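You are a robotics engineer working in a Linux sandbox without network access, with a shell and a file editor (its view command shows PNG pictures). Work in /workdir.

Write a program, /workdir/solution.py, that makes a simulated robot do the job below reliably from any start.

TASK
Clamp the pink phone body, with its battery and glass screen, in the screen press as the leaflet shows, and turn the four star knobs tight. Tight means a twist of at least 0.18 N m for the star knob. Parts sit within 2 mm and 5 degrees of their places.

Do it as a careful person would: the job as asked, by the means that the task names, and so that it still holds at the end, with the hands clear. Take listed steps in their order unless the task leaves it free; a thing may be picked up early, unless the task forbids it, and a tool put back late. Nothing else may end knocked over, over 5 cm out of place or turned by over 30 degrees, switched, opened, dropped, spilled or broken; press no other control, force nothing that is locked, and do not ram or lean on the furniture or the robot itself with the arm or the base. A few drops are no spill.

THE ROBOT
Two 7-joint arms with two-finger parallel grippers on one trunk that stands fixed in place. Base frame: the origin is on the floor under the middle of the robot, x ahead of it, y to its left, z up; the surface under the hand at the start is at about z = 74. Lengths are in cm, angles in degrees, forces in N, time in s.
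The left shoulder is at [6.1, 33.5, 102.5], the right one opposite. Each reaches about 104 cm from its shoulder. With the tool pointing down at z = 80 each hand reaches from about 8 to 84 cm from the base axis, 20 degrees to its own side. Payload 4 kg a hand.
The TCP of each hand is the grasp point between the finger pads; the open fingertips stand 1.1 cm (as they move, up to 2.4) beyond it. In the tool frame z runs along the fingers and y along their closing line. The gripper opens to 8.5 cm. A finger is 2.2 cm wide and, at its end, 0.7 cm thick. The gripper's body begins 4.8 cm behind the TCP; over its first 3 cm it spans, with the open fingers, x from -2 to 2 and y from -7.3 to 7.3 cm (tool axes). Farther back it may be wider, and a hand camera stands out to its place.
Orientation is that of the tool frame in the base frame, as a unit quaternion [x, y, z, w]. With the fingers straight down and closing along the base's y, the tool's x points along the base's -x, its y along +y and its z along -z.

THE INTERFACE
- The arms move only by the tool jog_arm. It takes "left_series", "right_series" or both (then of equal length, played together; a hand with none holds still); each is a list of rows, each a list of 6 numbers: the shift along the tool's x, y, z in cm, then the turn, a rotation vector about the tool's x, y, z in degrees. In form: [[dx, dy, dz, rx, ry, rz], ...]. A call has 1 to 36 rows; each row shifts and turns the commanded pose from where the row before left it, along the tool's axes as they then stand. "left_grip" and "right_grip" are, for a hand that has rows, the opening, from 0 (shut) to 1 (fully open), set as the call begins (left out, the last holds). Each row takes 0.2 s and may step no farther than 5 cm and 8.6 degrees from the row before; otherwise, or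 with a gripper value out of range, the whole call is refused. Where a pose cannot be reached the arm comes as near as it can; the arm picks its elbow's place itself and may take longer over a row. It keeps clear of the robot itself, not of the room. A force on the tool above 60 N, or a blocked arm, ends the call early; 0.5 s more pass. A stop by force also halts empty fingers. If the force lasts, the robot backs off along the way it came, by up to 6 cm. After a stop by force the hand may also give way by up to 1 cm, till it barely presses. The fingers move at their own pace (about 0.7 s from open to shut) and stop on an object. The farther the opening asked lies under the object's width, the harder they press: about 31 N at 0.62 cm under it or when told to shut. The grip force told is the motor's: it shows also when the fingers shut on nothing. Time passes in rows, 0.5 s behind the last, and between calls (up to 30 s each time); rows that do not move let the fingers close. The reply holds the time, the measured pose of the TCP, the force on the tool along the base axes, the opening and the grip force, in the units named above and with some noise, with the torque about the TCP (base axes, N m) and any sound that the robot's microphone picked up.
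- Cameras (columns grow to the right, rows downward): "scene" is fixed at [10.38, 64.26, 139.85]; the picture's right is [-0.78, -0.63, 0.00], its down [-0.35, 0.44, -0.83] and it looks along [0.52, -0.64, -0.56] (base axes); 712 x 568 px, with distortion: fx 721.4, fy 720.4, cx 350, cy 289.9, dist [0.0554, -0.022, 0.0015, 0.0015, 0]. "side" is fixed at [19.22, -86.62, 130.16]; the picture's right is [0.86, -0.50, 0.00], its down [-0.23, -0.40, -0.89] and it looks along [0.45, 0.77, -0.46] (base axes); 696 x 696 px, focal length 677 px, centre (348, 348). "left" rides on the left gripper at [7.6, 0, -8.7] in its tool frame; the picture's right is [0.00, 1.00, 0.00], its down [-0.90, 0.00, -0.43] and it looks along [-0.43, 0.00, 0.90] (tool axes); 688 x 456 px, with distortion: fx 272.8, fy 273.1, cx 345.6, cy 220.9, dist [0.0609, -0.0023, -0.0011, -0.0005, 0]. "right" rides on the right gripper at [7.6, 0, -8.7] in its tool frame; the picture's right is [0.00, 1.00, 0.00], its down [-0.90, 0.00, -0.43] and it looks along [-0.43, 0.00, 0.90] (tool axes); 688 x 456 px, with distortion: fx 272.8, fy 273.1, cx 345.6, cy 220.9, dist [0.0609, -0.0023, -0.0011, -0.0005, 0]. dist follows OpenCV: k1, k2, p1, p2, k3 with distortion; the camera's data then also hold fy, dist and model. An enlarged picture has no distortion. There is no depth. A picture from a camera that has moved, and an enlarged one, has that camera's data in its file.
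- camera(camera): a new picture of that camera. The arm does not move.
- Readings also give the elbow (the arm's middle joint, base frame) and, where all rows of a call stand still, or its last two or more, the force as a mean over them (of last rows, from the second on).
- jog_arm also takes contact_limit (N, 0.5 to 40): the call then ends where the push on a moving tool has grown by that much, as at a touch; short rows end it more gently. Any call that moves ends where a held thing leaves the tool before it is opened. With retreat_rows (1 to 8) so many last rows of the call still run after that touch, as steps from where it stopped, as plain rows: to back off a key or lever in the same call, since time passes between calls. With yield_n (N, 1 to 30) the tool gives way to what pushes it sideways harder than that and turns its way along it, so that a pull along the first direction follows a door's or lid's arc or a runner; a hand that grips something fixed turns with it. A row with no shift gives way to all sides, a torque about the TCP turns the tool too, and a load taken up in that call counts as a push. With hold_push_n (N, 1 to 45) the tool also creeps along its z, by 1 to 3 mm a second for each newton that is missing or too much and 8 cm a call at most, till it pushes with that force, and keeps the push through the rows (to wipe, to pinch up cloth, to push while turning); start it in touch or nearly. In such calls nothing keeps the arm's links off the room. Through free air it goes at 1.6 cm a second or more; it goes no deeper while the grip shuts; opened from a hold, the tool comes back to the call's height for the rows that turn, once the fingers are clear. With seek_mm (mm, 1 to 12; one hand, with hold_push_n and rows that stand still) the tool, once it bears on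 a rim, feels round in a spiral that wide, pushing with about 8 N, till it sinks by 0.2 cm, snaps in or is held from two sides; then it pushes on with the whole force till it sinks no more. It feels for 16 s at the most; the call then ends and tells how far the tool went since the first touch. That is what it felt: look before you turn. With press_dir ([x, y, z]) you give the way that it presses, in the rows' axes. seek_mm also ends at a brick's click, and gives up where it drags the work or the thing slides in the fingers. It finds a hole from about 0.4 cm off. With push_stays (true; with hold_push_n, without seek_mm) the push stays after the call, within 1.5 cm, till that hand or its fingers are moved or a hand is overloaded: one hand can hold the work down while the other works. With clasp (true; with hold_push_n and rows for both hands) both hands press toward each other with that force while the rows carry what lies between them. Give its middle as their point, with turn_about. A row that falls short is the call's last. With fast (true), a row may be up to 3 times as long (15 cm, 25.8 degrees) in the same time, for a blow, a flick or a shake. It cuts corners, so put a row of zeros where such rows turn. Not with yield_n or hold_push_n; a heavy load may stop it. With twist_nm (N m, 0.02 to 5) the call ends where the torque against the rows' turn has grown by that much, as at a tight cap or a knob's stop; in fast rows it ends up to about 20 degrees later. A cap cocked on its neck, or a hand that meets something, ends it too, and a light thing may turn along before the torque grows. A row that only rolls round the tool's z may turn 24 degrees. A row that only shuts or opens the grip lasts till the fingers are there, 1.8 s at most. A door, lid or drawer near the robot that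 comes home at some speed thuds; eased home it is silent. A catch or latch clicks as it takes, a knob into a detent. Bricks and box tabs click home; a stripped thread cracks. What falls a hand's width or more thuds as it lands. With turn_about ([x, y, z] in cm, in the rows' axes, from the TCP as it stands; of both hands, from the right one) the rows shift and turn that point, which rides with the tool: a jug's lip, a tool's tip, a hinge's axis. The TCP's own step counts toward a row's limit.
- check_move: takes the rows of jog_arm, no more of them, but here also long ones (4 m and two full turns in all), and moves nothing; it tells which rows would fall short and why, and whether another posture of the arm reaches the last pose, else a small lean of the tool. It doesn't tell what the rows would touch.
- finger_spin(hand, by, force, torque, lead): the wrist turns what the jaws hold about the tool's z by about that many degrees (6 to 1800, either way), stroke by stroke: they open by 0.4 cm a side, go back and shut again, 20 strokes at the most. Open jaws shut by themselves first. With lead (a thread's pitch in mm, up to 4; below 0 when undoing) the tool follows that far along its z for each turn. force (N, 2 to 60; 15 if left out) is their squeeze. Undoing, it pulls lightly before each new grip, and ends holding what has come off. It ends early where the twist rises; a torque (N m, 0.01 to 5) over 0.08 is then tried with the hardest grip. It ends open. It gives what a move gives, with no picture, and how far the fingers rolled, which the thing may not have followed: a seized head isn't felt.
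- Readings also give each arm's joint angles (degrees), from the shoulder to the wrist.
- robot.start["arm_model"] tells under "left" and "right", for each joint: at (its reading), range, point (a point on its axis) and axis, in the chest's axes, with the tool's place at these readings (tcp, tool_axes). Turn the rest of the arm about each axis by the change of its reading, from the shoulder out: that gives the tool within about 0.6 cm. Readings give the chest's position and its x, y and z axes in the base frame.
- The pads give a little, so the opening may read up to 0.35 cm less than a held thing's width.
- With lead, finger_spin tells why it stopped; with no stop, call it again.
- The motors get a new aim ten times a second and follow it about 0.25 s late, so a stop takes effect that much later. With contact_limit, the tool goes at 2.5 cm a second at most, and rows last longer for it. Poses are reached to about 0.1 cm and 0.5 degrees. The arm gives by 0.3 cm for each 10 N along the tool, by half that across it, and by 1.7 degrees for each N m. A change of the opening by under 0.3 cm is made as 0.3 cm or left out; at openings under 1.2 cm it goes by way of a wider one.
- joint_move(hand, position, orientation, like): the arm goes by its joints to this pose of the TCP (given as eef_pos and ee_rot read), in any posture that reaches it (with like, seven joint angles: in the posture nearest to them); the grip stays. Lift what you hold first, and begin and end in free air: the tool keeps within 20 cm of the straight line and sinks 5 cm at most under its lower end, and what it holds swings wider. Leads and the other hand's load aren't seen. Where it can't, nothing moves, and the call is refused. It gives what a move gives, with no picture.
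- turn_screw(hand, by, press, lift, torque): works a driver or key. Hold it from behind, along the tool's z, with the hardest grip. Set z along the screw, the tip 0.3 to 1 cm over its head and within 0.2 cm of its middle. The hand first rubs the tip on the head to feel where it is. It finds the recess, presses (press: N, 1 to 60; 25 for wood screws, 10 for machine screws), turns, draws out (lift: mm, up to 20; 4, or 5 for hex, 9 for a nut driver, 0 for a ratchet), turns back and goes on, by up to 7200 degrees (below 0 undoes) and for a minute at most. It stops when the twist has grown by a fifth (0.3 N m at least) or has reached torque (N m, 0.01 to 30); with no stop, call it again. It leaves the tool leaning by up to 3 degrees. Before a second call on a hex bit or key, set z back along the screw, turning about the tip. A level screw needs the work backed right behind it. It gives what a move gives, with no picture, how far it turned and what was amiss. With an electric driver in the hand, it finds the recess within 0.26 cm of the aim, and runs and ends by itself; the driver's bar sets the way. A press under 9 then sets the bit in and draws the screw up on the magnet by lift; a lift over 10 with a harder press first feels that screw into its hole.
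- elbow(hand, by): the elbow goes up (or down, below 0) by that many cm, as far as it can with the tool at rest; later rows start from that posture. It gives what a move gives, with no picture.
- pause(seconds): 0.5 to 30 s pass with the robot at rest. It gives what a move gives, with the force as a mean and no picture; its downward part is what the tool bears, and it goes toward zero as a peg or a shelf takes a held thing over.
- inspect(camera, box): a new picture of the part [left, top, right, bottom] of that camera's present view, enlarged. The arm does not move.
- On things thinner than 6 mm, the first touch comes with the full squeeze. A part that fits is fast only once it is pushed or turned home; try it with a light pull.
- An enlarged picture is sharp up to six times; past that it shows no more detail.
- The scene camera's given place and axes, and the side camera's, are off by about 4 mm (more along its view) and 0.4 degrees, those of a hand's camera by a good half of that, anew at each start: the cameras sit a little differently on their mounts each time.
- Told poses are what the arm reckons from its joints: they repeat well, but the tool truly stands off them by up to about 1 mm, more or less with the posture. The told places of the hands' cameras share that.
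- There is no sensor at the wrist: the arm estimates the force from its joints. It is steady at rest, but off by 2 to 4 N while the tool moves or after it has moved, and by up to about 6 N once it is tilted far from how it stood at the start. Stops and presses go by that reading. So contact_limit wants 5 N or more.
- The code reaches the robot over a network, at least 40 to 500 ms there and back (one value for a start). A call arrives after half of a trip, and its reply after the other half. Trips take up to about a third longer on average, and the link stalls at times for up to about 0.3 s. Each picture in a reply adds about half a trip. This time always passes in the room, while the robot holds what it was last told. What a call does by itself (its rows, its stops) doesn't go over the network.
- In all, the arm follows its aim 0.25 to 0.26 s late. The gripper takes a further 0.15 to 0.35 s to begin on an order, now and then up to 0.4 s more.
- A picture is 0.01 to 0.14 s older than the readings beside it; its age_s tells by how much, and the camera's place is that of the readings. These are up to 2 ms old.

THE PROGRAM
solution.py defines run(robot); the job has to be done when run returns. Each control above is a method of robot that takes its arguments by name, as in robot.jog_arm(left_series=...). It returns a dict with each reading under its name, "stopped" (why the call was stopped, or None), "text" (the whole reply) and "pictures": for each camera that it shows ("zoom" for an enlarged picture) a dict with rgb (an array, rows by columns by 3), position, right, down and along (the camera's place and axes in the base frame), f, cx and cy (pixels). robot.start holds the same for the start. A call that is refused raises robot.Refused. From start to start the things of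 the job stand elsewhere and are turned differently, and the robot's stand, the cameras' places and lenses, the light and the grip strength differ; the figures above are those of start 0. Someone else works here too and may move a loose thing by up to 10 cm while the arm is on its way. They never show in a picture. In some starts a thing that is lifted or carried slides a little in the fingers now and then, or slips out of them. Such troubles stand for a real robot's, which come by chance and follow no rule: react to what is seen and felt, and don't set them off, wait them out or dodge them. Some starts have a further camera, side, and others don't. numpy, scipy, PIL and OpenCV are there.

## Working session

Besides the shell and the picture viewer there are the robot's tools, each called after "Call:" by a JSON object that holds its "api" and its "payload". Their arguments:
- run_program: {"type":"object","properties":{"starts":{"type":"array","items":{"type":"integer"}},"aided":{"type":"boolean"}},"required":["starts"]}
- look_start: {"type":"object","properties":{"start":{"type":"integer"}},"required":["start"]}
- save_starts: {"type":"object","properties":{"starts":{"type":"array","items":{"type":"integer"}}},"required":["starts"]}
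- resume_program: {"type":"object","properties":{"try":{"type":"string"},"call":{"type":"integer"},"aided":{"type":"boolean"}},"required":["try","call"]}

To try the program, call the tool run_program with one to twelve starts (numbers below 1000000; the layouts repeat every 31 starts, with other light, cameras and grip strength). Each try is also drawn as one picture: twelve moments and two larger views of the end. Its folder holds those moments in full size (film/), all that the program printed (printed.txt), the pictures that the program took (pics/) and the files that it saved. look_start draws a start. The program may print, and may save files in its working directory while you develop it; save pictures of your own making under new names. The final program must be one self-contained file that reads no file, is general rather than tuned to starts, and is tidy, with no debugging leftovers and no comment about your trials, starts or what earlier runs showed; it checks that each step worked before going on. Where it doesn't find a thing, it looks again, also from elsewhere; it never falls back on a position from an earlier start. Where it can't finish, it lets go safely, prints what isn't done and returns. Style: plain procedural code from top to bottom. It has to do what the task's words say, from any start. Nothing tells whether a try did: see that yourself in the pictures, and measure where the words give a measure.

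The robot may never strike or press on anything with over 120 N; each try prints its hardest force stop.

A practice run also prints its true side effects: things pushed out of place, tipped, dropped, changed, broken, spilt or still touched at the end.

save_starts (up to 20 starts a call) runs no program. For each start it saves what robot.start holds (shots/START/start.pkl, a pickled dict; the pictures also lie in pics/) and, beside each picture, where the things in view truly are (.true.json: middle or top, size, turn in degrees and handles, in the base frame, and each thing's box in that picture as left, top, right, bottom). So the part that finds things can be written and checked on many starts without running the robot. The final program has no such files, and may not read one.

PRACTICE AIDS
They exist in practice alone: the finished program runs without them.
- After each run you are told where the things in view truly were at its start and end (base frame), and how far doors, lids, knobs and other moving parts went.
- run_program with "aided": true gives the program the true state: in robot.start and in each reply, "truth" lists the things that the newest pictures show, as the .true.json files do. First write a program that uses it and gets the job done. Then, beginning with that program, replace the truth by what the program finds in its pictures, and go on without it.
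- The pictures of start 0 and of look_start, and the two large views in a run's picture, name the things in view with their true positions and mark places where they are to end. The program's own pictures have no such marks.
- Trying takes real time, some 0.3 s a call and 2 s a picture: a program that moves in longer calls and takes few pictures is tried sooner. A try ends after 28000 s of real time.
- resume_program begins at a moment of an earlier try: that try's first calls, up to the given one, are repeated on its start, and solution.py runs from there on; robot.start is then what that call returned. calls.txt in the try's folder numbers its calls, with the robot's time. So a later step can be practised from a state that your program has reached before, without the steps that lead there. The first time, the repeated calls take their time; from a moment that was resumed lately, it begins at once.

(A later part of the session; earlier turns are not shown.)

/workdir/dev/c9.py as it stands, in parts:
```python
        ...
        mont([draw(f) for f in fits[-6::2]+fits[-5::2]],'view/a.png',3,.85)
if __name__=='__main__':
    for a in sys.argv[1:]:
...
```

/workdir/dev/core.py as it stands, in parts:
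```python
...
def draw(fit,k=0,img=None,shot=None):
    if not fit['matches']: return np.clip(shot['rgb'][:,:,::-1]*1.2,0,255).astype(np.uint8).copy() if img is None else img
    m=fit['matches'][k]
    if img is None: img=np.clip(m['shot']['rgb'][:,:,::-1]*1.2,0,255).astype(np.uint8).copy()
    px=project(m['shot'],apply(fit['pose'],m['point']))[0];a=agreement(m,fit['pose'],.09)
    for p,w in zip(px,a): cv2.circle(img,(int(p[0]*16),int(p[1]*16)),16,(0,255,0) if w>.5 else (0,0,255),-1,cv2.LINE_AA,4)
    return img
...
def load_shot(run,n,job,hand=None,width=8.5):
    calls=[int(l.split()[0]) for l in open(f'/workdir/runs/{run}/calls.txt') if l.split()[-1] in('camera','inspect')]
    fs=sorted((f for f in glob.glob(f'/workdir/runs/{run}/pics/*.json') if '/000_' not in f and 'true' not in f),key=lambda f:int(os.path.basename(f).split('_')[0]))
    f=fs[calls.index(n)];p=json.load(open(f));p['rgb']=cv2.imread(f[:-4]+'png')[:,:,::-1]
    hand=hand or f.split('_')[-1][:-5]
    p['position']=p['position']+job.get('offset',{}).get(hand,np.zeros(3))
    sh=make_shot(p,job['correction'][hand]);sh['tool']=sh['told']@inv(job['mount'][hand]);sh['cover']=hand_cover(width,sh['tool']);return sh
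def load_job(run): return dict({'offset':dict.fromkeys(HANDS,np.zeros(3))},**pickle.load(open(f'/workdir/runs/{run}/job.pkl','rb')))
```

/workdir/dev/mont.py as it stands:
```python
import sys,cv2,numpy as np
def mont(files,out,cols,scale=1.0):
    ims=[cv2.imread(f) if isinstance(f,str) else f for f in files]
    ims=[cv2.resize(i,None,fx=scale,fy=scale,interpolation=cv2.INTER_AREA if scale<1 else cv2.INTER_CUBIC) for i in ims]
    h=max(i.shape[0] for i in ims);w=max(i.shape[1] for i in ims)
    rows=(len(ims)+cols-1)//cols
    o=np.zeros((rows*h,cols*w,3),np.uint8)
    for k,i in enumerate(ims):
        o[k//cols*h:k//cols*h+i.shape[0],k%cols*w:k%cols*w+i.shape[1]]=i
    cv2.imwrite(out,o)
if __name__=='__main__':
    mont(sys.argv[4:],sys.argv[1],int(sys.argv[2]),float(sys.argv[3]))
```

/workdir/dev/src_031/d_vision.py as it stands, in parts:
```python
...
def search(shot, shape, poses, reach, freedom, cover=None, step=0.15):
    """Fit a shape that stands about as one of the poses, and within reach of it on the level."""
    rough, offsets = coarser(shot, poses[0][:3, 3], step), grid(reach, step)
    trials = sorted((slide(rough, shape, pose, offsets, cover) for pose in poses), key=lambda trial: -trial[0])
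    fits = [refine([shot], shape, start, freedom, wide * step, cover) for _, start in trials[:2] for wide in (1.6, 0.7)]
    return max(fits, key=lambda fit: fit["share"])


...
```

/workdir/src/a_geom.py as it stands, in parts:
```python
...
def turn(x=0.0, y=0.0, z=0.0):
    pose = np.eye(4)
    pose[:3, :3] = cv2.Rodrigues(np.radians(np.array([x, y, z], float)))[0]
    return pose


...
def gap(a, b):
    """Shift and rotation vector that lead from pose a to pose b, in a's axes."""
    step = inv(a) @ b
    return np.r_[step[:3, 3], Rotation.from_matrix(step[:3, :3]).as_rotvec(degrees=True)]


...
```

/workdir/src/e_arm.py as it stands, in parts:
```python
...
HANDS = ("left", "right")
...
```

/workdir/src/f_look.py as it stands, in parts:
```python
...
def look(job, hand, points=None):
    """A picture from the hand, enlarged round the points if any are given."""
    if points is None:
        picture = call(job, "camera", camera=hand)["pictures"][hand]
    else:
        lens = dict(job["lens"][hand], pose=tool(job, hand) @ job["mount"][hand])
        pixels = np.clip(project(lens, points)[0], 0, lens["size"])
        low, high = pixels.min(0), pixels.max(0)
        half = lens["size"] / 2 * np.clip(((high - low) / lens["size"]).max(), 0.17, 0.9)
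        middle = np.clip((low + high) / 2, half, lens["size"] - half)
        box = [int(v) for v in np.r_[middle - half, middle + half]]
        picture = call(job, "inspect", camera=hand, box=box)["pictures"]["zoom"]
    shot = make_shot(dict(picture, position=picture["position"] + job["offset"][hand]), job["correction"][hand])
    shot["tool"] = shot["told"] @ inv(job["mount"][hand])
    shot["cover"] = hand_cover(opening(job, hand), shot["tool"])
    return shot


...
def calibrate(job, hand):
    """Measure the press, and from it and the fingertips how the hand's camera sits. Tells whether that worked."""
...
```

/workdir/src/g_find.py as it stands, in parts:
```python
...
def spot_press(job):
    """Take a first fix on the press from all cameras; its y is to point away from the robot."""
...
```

```bash
cd /workdir; cat > dev/st3.py <<'E'
import glob,re,numpy as np
np.set_printoptions(precision=2,suppress=True,linewidth=200)
def arr(s): return np.array(s.split(),float)
S=[]
for f in sorted(glob.glob('runs/03[34]*/log.txt')):
    L=[l for l in open(f) if re.search(r'\]\s+(knob \[|twists|squeeze|pulled up|ROUND)',l)]
    rnd=0
    for i,l in enumerate(L):
        if 'ROUND' in l: rnd+=1
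        if 'pulled up' in l:
            b=lambda s:[arr(x) for x in re.findall(r'\[([^\]]*)\]',s)[1:]]
            k0,t,sq,back,k1=b(L[i-5])[0],b(L[i-4]),float(L[i-3].split()[3]),b(L[i-2]),b(L[i-1])[0]
            S.append(dict(run=f[5:-8],rnd=rnd,k0=k0,sq=sq,ft=t[0]-back[0].mean(),lag=t[1]-back[1].mean(),fol=float(l.split()[-2])))
odd=('033_start53','034_start77')
for lo,hi in((18,23.5),(23.5,30),(30,50)):
    for r in(0,1,2):
        s=[x for x in S if lo<x['sq']<=hi and x['rnd']==r and x['run'] not in odd]
        print(lo,hi,r,len(s),np.mean([x['ft'] for x in s],0),np.mean([x['lag'] for x in s],0),np.mean([x['fol'] for x in s]).round(1))
for run in sorted({x['run'] for x in S}):
    s=[x for x in S if x['run']==run][-4:]
    print(run,np.array([np.hypot(*x['k0'][:2]) for x in s]),np.array([x['k0'][2] for x in s]),np.array([100*(x['ft'].mean()+x['lag'].mean())/2/x['sq'] for x in s]))
E
python dev/st3.py; dev/lg 034_start71 440 830 | grep -E "press|PRESS|pulled|STOP|BUMP|<" | cut -c1-100
```

```text
18 23.5 0 24 [0.07 0.08 0.14 0.14 0.22] [0.07 0.09 0.12 0.18 0.21] 37.6
18 23.5 1 24 [0.23 0.25 0.33 0.31 0.3 ] [0.21 0.23 0.31 0.37 0.25] 14.9
18 23.5 2 24 [0.31 0.26 0.2  0.28 0.25] [0.31 0.25 0.19 0.32 0.27] 2.1
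23.5 30 0 42 [0.11 0.1  0.15 0.26 0.25] [0.04 0.07 0.13 0.21 0.22] 39.7
23.5 30 1 46 [0.38 0.34 0.34 0.44 0.43] [0.33 0.3  0.32 0.4  0.43] 19.7
23.5 30 2 35 [0.33 0.42 0.34 0.26 0.37] [0.31 0.45 0.34 0.24 0.36] 3.6
30 50 0 22 [0.12 0.13 0.14 0.22 0.28] [0.08 0.08 0.14 0.19 0.31] 42.6
30 50 1 18 [0.44 0.48 0.47 0.43 0.47] [0.42 0.45 0.46 0.44 0.49] 25.1
30 50 2 13 [0.4  0.59 0.52 0.46 0.34] [0.33 0.53 0.45 0.4  0.33] 6.3
033_start25 [0.11 0.09 0.05 0.02] [0.09 0.01 0.08 0.04] [0.93 1.47 1.26 1.21]
033_start53 [0.04 0.   0.02 0.02] [ 0.01 -0.01  0.01 -0.05] [1.33 1.23 1.34 1.11]
033_start54 [0.03 0.05 0.04 0.02] [ 0.01 -0.03  0.03 -0.02] [1.3  1.34 1.15 0.99]
033_start55 [0.05 0.04 0.03 0.07] [-0.   -0.02  0.02 -0.03] [1.59 1.46 1.53 1.55]
033_start57 [0.04 0.01 0.04 0.03] [ 0.01 -0.03  0.   -0.04] [1.65 1.02 1.27 1.29]
033_start62 [0.05 0.02 0.04 0.  ] [ 0.02 -0.02  0.03 -0.03] [1.69 1.86 1.5  1.7 ]
033_start63 [0.02 0.04 0.03 0.04] [0.03 0.02 0.08 0.01] [1.24 1.32 1.03 1.28]
033_start64 [0.02 0.04 0.03 0.04] [0.   0.03 0.03 0.02] [0.94 1.29 0.94 1.02]
033_start65 [0.03 0.17 0.04 0.01] [ 0.04 -0.03  0.05  0.01] [1.27 1.18 1.29 1.29]
033_start66 [0.02 0.04 0.03 0.03] [ 0.06 -0.01  0.04  0.  ] [1.23 1.15 1.39 1.65]
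033_start67 [0.06 0.06 0.12 0.04] [ 0.03  0.01 -0.03  0.03] [1.21 1.25 1.39 1.23]
033_start68 [0.04 0.06 0.03 0.05] [ 0.04  0.02  0.04 -0.01] [1.01 1.25 1.31 1.14]
034_start69 [0.05 0.03 0.05 0.04] [-0.01  0.    0.03 -0.01] [1.75 1.46 1.74 1.36]
034_start70 [0.07 0.04 0.09 0.05] [ 0.05 -0.03  0.04 -0.03] [1.16 1.32 1.26 2.07]
034_start71 [0.24 0.31 0.22 0.27] [-0.2  -0.14 -0.26 -0.03] [0.92 1.01 1.22 1.14]
034_start72 [0.07 0.06 0.04 0.05] [-0.   -0.02 -0.02 -0.01] [1.39 1.26 1.17 1.61]
034_start73 [0.05 0.03 0.05 0.01] [0.05 0.03 0.05 0.01] [1.43 1.7  1.51 1.35]
034_start75 [0.05 0.04 0.06 0.04] [0.06 0.02 0.07 0.02] [1.24 1.58 1.27 0.97]
034_start76 [0.02 0.04 0.04 0.02] [ 0.01 -0.02  0.02 -0.02] [1.23 1.06 1.17 1.29]
034_start77 [0.06 0.05 0.02 0.04] [ 0.02  0.02  0.02 -0.01] [0.96 1.32 1.19 1.13]
034_start78 [0.05 0.02 0.05 0.02] [ 0.03 -0.02  0.06 -0.01] [1.25 1.35 1.15 1.02]
034_start80 [0.02 0.01 0.02 0.02] [ 0.04 -0.04  0.04 -0.03] [1.22 1.27 1.03 1.18]
034_start81 [0.02 0.02 0.01 0.05] [ 0.06 -0.01  0.04  0.  ] [1.21 1.12 1.07 1.12]
034_start82 [0.05 0.18 0.05 0.04] [-0.01 -0.02  0.03 -0.02] [1.19 1.18 1.28 1.34]
[454] press [0 -0.05 0 0 0 -0.08] 0.85 0.65 34.95
[462] press [-0.01 -0.03 0 0.01 0.03 -0.12] 0.71 0.47 62.57
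[467] <jog_arm> stopped in row 14 force
[480] press [-0.08 -0.05 0 0.02 0.05 0.07] 0.76 0.51 59.53
[509] press [0.2 -0.23 0 -0.17 0.06 -0.03] 0.6 0.51 103.77
[516] <jog_arm> stopped in row 10 force
[520] press [0.25 -0.19 0 -0.06 -0.16 -0.11] 0.55 0.5 148.93
[549] <jog_arm> stopped in row 9 force
[564] press [0.2 -0.22 0 -0.13 0.1 -0.04] 0.58 0.5 97.0
[574] press [0.24 -0.21 0 -0.11 -0.04 -0.11] 0.55 0.51 139.23
[589] press [-0.03 0.01 0 -0.01 -0.07 -0.11] 0.67 0.3 95.75
[596] <jog_arm> stopped in row 4 force
[600] press [-0.01 0.01 0 -0.02 -0.17 -0.07] 0.65 0.57 135.04
[615] press [0.08 0.01 -0.01 0.21 0.68 0.07] 0.72 0.69 121.59
[622] <jog_arm> stopped in row 12 force
[626] press [0.06 0.09 -0.01 0.17 0.63 0.01] 0.65 0.63 156.5
[641] press [0 0.01 0 -0.02 0.17 -0.03] 0.73 0.69 100.49
[653] press [-0.01 0.02 0 0.02 0.14 -0.01] 0.62 0.51 133.84
[667] press [0.01 0.03 0 0.12 0.02 0.02] 0.63 0.47 83.66
[675] pulled [-0.04 -0.04 0.39] 0.0 [1.4 2.7 -5.8]
[679] press [-0.02 0.06 0 -0.26 0.13 0.23] 0.55 0.41 106.34
[693] press [0 -0.01 0 0.09 0.18 0.07] 0.75 0.49 102.07
[701] pulled [-0.01 -0.05 0.45] 0.0 [4.7 7.4 -4.4]
[705] press [-0.04 0 0 -0.04 0.09 0.07] 0.61 0.57 102.08
[719] press [-0.02 0.02 0 0.23 -0.01 -0.06] 0.72 0.61 80.51
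[727] pulled [0.01 -0.02 0.4] 0.0 [1. 4.2 -4.8]
[731] press [0.06 0.01 0 -0.22 0.27 0.11] 0.66 0.46 106.03
[762] press [-0.15 -0.31 0.01 -0.25 0.09 0.16] 0.56 0.53 96.43
[770] pulled [0.07 0.09 0.2] 0.0 [5.4 -3.2 -3.3]
[774] press [-0.04 -0.5 0.01 0.14 0.07 0.41] 0.56 0.48 105.86
[774] PRESS MOVED [-0.01 -0.45 -0.01 0.14 0.07 0.41]
[778] press [-0.31 0.13 0 -0.29 -0.01 0.33] 0.55 0.44 91.31
[801] press [-0.37 0.22 0 -0.01 0.08 0.24] 0.49 0.32 87.52
[801] PRESS MOVED [-0.4 0.21 0.01 -0.01 0.08 0.24]
[824] press [0.04 -0.09 0 0.08 0.12 0.1] 0.52 0.46 64.61
```

```bash
cd /workdir; grep -E "calibrated|^\[[0-9]* [0-9]*s\] [A-Z]" runs/034_start71/log.txt | grep -v "PLACED\|ROUND" | sed 's/  */ /g' | cut -c1-110 | awk '{if($3=="PLAN") printf "%s %s %s %s; ",$1,$3,$4,$5; else print}'; cd runs/034_start71; ls dbg_*press* | tr '\n' ' ' | cut -c1-1500; cd ../..; python dev/mont.py view/a.png 3 0.85 runs/034_start71/dbg_{0480,0509,0589,0762,0801,0824}_press.jpg
```

```text
[21 23s] calibrated left [ 0.18 0.03 -0.66 1.14 0.04 -0.08] [-9.96 60.86 74.08 1.08 -0.79 0.09] [0.88 0.8 0.94
[37 47s] calibrated right [-0.06 -0.24 0.29 0.05 -0.25 -0.19] [-9.94 60.4 73.87 -0.35 -0.13 -0.11] [0.69 0.96 
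[62 PLAN guide left; [89 PLAN guide right; [115 PLAN guide left; [141 PLAN guide left; [157 PLAN guide left; [182 259s] NOPLAN body
[194 PLAN body left; [219 319s] UNSEATED body
[286 PLAN battery left; [295 479s] MISSED battery
[296 480s] AGAIN battery
[308 PLAN battery left; [317 517s] MISSED battery
[318 518s] AGAIN battery
[330 PLAN battery left; [340 557s] MISSED battery
[341 558s] AGAIN battery
[353 PLAN battery left; [362 594s] MISSED battery
[363 596s] AGAIN battery
[375 PLAN battery right; [392 PLAN battery right; [401 663s] MISSED battery
[402 664s] AGAIN battery
[415 PLAN battery left; [424 707s] MISSED battery
[425 708s] AGAIN battery
[440 PLAN battery right; [481 PLAN glass left; [484 809s] AGAIN glass
[496 PLAN glass left; [521 PLAN foam left; [523 868s] AGAIN foam
[535 PLAN foam left; [545 905s] ASIDE foam [40.66 -8.08 73.85] 0 0.0
[551 PLAN foam left; [561 930s] SLID foam [ 0.31 -0. -0.04 0.17 1.44 0.08]
[575 PLAN plate right; [601 PLAN bar left; [627 PLAN bar right; [654 PLAN knob right; [680 PLAN knob right; [706 PLAN knob right; [732 PLAN knob right; [748 PLAN knob left; [774 1278s] PRESS MOVED [-0.01 -0.45 -0.01 0.14 0.07 0.41]
[801 1358s] PRESS MOVED [-0.4 0.21 0.01 -0.01 0.08 0.24]
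[1664 2596s] END
dbg_0076_press.jpg dbg_0088_press.jpg dbg_0103_press.jpg dbg_0114_press.jpg dbg_0129_press.jpg dbg_0140_press.jpg dbg_0170_press.jpg dbg_0181_press.jpg dbg_0207_press.jpg dbg_0218_press.jpg dbg_0454_press.jpg dbg_0462_press.jpg dbg_0480_press.jpg dbg_0509_press.jpg dbg_0520_press.jpg dbg_0564_press.jpg dbg_0574_press.jpg dbg_0589_press.jpg dbg_0600_press.jpg dbg_0615_press.jpg dbg_0626_press.jpg dbg_0641_press.jpg dbg_0653_press.jpg dbg_0667_press.jpg dbg_0679_press.jpg dbg_0693_press.jpg dbg_0705_press.jpg dbg_0719_press.jpg dbg_0731_press.jpg dbg_0762_press.jpg dbg_0774_press.jpg dbg_0778_press.jpg dbg_0801_press.jpg dbg_0824_press.jpg dbg_0847_press.jpg dbg_0870_press.jpg dbg_0884_press.jpg dbg_0899_press.jpg dbg_0914_press.jpg dbg_0929_press.jpg dbg_0952_press.jpg dbg_0975_press.jpg dbg_0998_press.jpg dbg_1021_press.jpg dbg_1044_press.jpg dbg_1067_press.jpg dbg_1090_press.jpg dbg_1113_press.jpg dbg_1136_press.jpg dbg_1159_press.jpg dbg_1182_press.jpg dbg_1205_press.jpg dbg_1228_press.jpg dbg_1251_press.jpg dbg_1274_press.jpg dbg_1297_press.jpg dbg_1320_press.jpg dbg_1343_press.jpg dbg_1366_press.jpg dbg_1389_press.jpg dbg_1412_press.jpg dbg_1435_press.jpg dbg_1458_press.jpg dbg_1481_press.jpg dbg_1504_press.jpg dbg_1527_press.jpg dbg_1550_press.jpg dbg_1573_press.jpg dbg_1596_press.jpg dbg_1619_press.jpg dbg_1642_press.jpg 
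```

View /workdir/view/a.png

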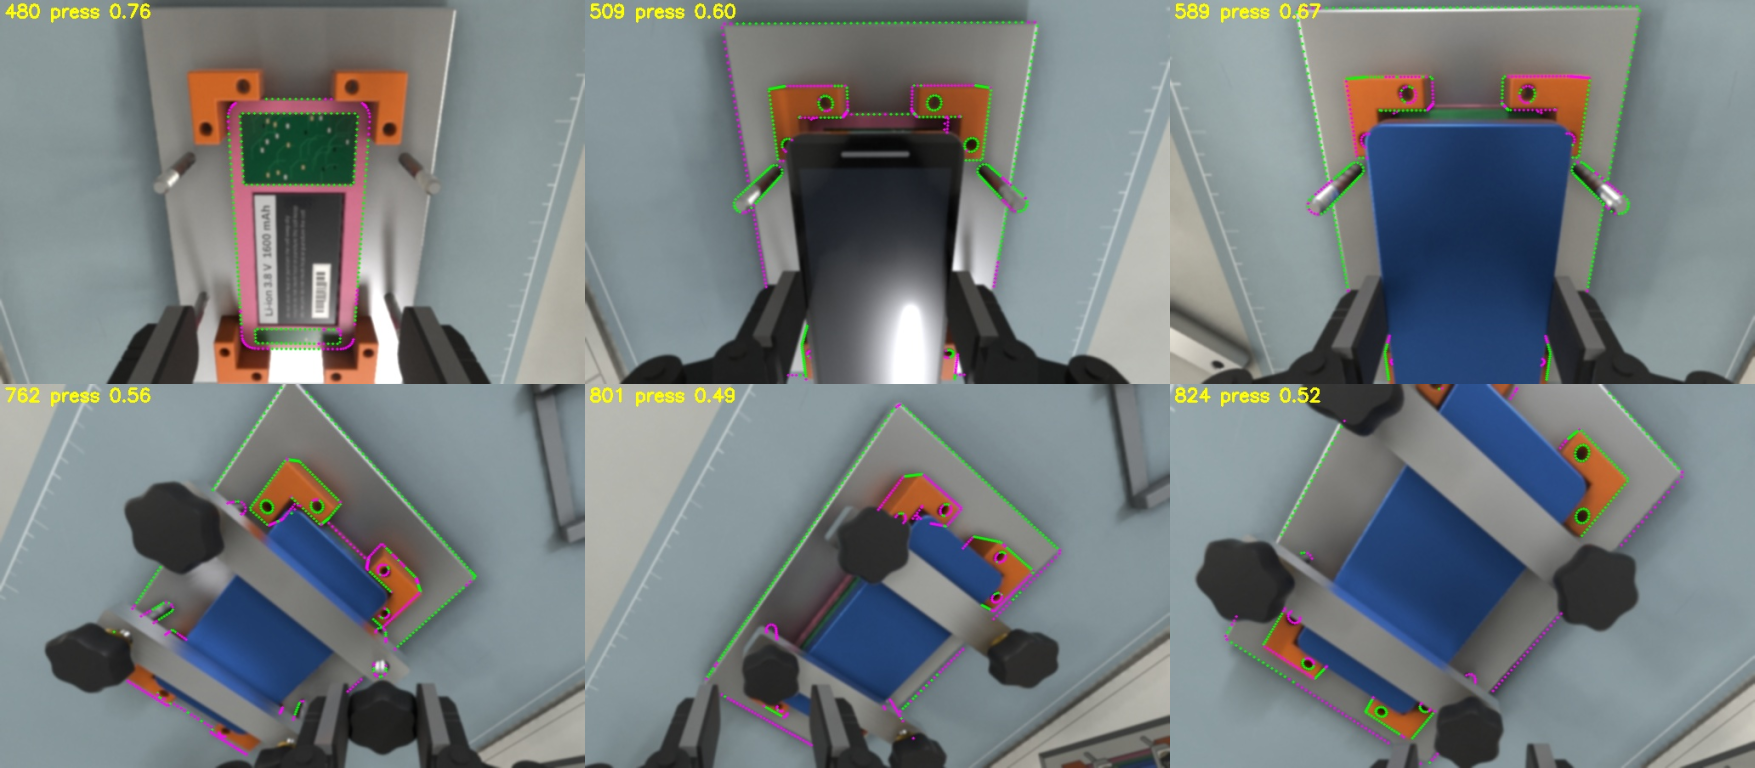

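```bash
cd /workdir; grep -h -E "calibrated|NOPRESS" runs/034_start71/log.txt runs/034_start82/log.txt; cat > dev/c14.py <<'E'
from core import *
import core
def replay(run,rnd=0,verbose=False,hands=HANDS):
    j=load_job(run);j['offset']=dict.fromkeys(HANDS,np.zeros(3))
    for h in HANDS: j['correction'][h]=np.eye(4)
    calls=[l.split() for l in open(f'runs/{run}/calls.txt')]
    ps=[int(c[0]) for c in calls if c[-1]=='pause']
    core.take_turn=core.travel=lambda *a,**k:None
    core.view_pose=lambda *a:1
    p=json.load(open(f'runs/{run}/pics/003_scene.json'));p['rgb']=cv2.imread(f'runs/{run}/pics/003_scene.png')[:,:,::-1]
    q=[load_shot(run,4,j,'left'),load_shot(run,5,j,'right')]
    core.call=lambda *a,**k:{'pictures':{'scene':p}}
    core.look=lambda *a:q.pop(0)
    core.tool=lambda *a:q[0]['tool']
    pose=core.spot_press(j);print(run,'spot',gap(turn(z=-90),pose))
    j['press']=dict.fromkeys(HANDS,pose);j['views']=[]
    fits=[];_r=core.__dict__.setdefault('_refine',core.refine)
    def r2(*a,**k):
        f=_r(*a,**k);f['img']=draw(f) if verbose else None;fits.append(f)
        if verbose and f['length']>40: print('     ',gap(turn(z=-90),f['pose']),round(f['share'],2),round(f['length']))
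        return f
    core.refine=r2
    for k,h in enumerate(HANDS):
        if h not in hands: continue
        q[:]=[load_shot(run,n+i,j,h) for n in ps[3*k:3*k+3] for i in(1,2,3)]
        if not core.calibrate(j,h): print('   FAILED',h)
    return j,fits
if __name__=='__main__':
    if ':' in sys.argv[1]:
        r,h=sys.argv[1].split(':');j,fits=replay(r,verbose=True,hands=[h])
        big=[f['img'] for f in fits if f['length']>40]
        mont(big[:12:4]+big[-3:],'view/a.png',3,.85)
    else:
        for r in sys.argv[1:]: replay(os.path.basename(r.rstrip('/')))
E
python dev/c14.py 034_start71:left
```

```text
[21 23s] calibrated left [ 0.18  0.03 -0.66  1.14  0.04 -0.08] [-9.96 60.86 74.08  1.08 -0.79  0.09] [0.88 0.8  0.94 0.54 0.92]
[37 47s] calibrated right [-0.06 -0.24  0.29  0.05 -0.25 -0.19] [-9.94 60.4  73.87 -0.35 -0.13 -0.11] [0.69 0.96 0.82 0.96 0.75 0.91]
[21 27s] calibrated left [ 0.1  -0.15  0.06 -0.17 -0.08  0.06] [-10.01  60.56  73.92  -0.12   0.07  -0.13] [0.76 0.92 0.83 0.96 0.78 0.96]
[37 54s] NOPRESS
[56 84s] calibrated left [ 0.07 -0.2   0.05 -0.35 -0.03 -0.02] [-10.    60.52  73.93  -0.27   0.1   -0.07] [0.77 0.86 0.85 0.89 0.8  0.94]
[72 112s] calibrated right [-0.31 -0.19 -0.79 -0.09 -0.09 -0.14] [-10.01  60.49  73.97  -0.21   0.03  -0.14] [0.81 0.92 0.83 0.96 0.77 0.87]
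034_start71 spot [-10.427  60.713  74.072   0.011   0.425  -0.265]
      [-9.729 61.112 73.64   0.378  2.498  0.223] 0.42 142
      [-9.735 61.148 73.879  3.195  2.508  0.003] 0.39 142
      [-9.824 60.981 73.732 -1.032  0.389  0.436] 0.45 142
      [-9.755 60.898 73.894 -0.825  0.15   0.281] 0.44 142
      [-10.071  60.504  73.903   1.402  -0.777  -1.008] 0.37 137
      [-10.052  60.472  73.956  -0.042  -0.648  -1.211] 0.36 137
      [-10.051  60.606  73.938   0.472  -0.692   0.07 ] 0.48 137
      [-10.048  60.617  73.948   0.099  -0.763   0.114] 0.48 137
      [-9.674 60.287 73.801  0.427 -1.896  0.045] 0.53 140
      [-9.672 60.261 73.964 -0.132 -1.232 -0.016] 0.5 140
      [-9.677 60.352 73.807  0.969 -1.804  0.581] 0.49 140
      [-9.69  60.436 74.046  1.476 -0.502  1.186] 0.34 140
   FAILED left
```

View /workdir/view/a.png

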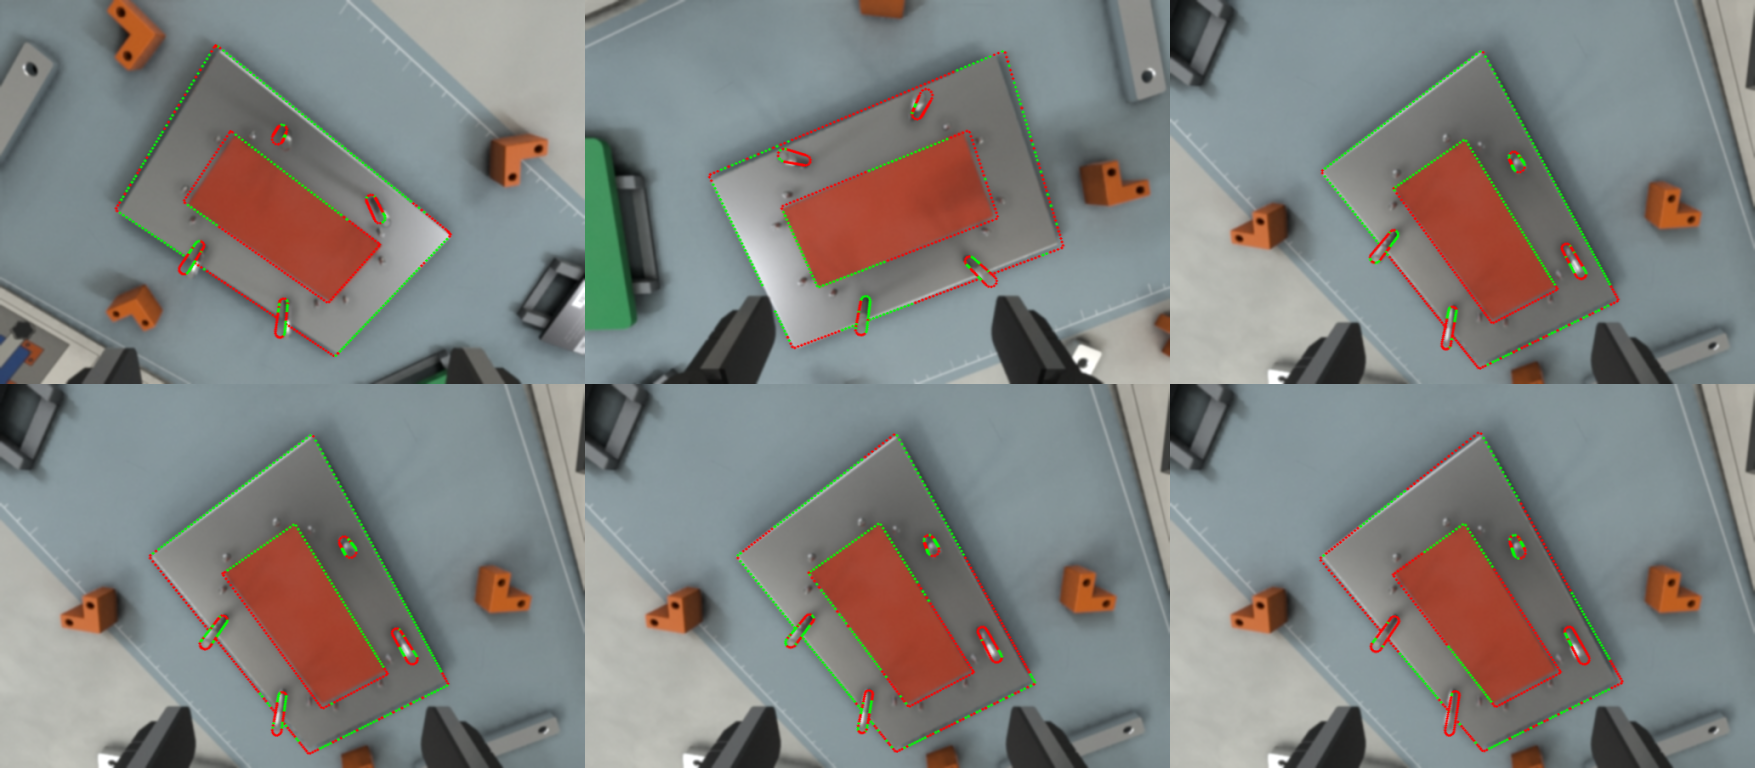

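```bash
cd /workdir; ls; ls src dev runs | head -150; wc -l src/*; cat src/f_look.py
```

```text
dev
pics
runs
shots
solution.py
src
start0
view
dev:
build.py
c10.py
c11.py
c12.py
c13.py
c14.py
c9.py
cal1.py
cal2.py
core.py
debug.py
dims.py
ed.py
f1.py
final_031.py
h1.py
k1.py
l0.py
l1.py
l2.py
l3.py
l4.py
l5.py
leaf.py
lf
lg
lib0.py
m1.py
mont.py
ortho.py
p1.py
p2.py
p3.py
p4.py
p5.py
pic.py
q1.py
src_021
src_027
src_031
st1.py
st2.py
st3.py
t1.py
t2.py
t3.py
t4.py
x1.py
x2.py
x3.py
x4.py
x5.py
x6.py
x7.py
x8.py
x9.py
xd.py
xe.py
xf.py
xk.py
xr.py
xs.py

runs:
003_start0
004_start0
005_start0
005_start10
005_start2
006_start0
007_start0
008_start0
009_start0
009_start10
009_start2
010_start0
011_start0
011_start10
011_start2
011_start5
012_start5
013_start10
013_start3
013_start5
014_start10
015_start10
016_start10
017_start2
017_start3
017_start4
017_start6
018_start2
018_start3
018_start4
018_start6
019_start1
019_start7
019_start8
019_start9
020_start1
020_start11
020_start7
020_start8
021_start0
021_start10
021_start12
021_start13
021_start14
021_start15
021_start16
021_start17
021_start18
021_start3
021_start5
021_start6
022_start15
023_start1
023_start11
023_start15
023_start18
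023_start19
023_start2
023_start20
023_start21
023_start4
023_start7
023_start8
023_start9
024_start15
025_start1
026_start1
027_start33
027_start34
027_start36
027_start37
027_start40
027_start43
027_start44
027_start45
027_start47
027_start48
027_start50
027_start51
028_start33
028_start40
028_start44
028_start50
029_start31
029_start32
   100 src/a_geom.py
   102 src/b_shapes.py
   105 src/c_parts.py
   268 src/d_vision.py
   325 src/e_arm.py
   102 src/f_look.py
   149 src/g_find.py
   188 src/g_gone.py
   282 src/h_handle.py
   412 src/i_act.py
   138 src/k_knobs.py
    21 src/y_begin.py
    33 src/z_run.py
  2225 total
# ---------------------------------------------------------------- looking with the hands

def look(job, hand, points=None):
    """A picture from the hand, enlarged round the points if any are given."""
    if points is None:
        picture = call(job, "camera", camera=hand)["pictures"][hand]
    else:
        lens = dict(job["lens"][hand], pose=tool(job, hand) @ job["mount"][hand])
        pixels = np.clip(project(lens, points)[0], 0, lens["size"])
        low, high = pixels.min(0), pixels.max(0)
        half = lens["size"] / 2 * np.clip(((high - low) / lens["size"]).max(), 0.17, 0.9)
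        middle = np.clip((low + high) / 2, half, lens["size"] - half)
        box = [int(v) for v in np.r_[middle - half, middle + half]]
        picture = call(job, "inspect", camera=hand, box=box)["pictures"]["zoom"]
    shot = make_shot(dict(picture, position=picture["position"] + job["offset"][hand]), job["correction"][hand])
    shot["tool"] = shot["told"] @ inv(job["mount"][hand])
    shot["cover"] = hand_cover(opening(job, hand), shot["tool"])
    return shot


def around(kind, pose, margin):
    x0, x1, y0, y1, z0, z1 = (-9.5, 9.5, -6.2, 6.2, 0, 2) if kind == "press" else part_box(kind)
    return apply(pose, box_points(x0 - margin, x1 + margin, y0 - margin, y1 + margin, z0, z1, 99))


def view_pose(job, hand, point, distance, rolls=None):
    """A tool pose from which the hand's camera looks at the point as steeply as it can."""
    boxes = obstacles(job, hand) if job["press"] else None
    outward = bearing(point - job["shoulder"][hand])
    roll_now = posture(job, hand, job["aim"][hand])[3]
    choices = []
    for lean in range(0, 70, 8):
        for roll in rolls or range(-140, 141, 35):
            pose = turn(z=outward) @ turn(y=-lean) @ turn(z=180 - roll) @ DOWN
            camera = pose @ job["mount"][hand]
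            pose = shift(*(point - apply(camera, (0, -0.1 * distance, distance)))) @ pose
            choices.append((180 - tilt_of(camera) + 0.3 * lean + 0.08 * abs(roll - roll_now), pose))
    for _, pose in sorted(choices, key=lambda choice: choice[0]):
        if reachable(job, hand, pose) and (boxes is None or room(job, hand, pose, FULL_WIDTH, boxes) > 1):
            return pose
    return None


def calibrate(job, hand):
    """Measure the press, and from it and the fingertips how the hand's camera sits. Tells whether that worked."""
    take_turn(job, hand)
    press = job["press"][hand]
    way = 1 if posture(job, hand, job["aim"][hand])[3] > 0 else -1
    stations = []
    for roll, distance in ((120, 30), (30, 20), (-80, 23)):
        pose = view_pose(job, hand, apply(press, (0, 0, MAT_TOP)), distance, [way * roll, way * (roll - 30)])
        if pose is None:
            continue
        travel(job, hand, pose, FULL_WIDTH)
        call(job, "pause", seconds=0.5)
        at = tool(job, hand)
        job["views"].append(look(job, hand))
        stations.append((at, look(job, hand, around("press", press, 1.5)),
                         look(job, hand, apply(at, PADS["point"] * (1, 1.1, 1)))))
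    if len(stations) < 2:
        return False
    mount = job["mount"][hand]
    mount = mount @ nudge(np.mean([gap(at @ mount, shot["told"]) for at, shot, _ in stations], 0))
    job["mount"][hand] = mount
    correction = np.zeros(6)
    for rough in (True, False, False):
        sights = []
        for _, scene, fingers in stations:
            if rough:
                fit = search(scene, SHAPES["press"], turned(press, (-1.5, 0, 1.5)), 2.5, (1,) * 6)
            else:
                fit = refine([scene], SHAPES["press"], press, (0.1,) * 6, 0.15)
            if fit["share"] > 0.5:
                sights.append((fit, None))
            at = fingers["told"] @ inv(mount)
            fit = max((refine([fingers], PADS, at, (0.3, 0.3, 0.4, 0.2, 0.2, 0.2), reach)
                       for reach in (0.5, 0.25, 0.1)), key=lambda other: other["share"])
            if fit["share"] > (0.85 if rough else 0.7):
                sights.append((fit, at))
        if sum(at is None for _, at in sights) < 2:
            return False
        weights = [np.sqrt(agreement(fit["matches"][0], fit["pose"], 0.07) * fit["matches"][0]["length"]) / 0.02
                   for fit, _ in sights]

        def errors(x):
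            out = [x[:6] / (0.2, 0.2, 0.3, 0.2, 0.2, 0.2), x[9:11] / 0.2]
            for (fit, at), weight, play in zip(sights, weights, x[12:].reshape(-1, 6)):
                match = fit["matches"][0]
                match["shot"]["pose"] = match["shot"]["told"] @ nudge(x[:6])
                pose = level(press, press[2, 3]) @ nudge(x[6:12]) if at is None else at
                out += [misfit(match, pose @ nudge(play)) * weight, play / (0.03, 0.03, 0.03, 0.05, 0.05, 0.05)]
            return np.concatenate(out)

        x = least_squares(errors, np.r_[correction, np.zeros(6 + 6 * len(sights))], loss="soft_l1", max_nfev=25).x
        correction, press = x[:6], level(press, press[2, 3]) @ nudge(x[6:12])
        for _, scene, fingers in stations:
            scene["pose"], fingers["pose"] = (shot["told"] @ nudge(correction) for shot in (scene, fingers))
    job["correction"][hand], job["press"][hand] = nudge(correction), press
    note("calibrated", hand, correction, gap(turn(z=-90), press), np.array([f["share"] for f, _ in sights]))
    return True
```

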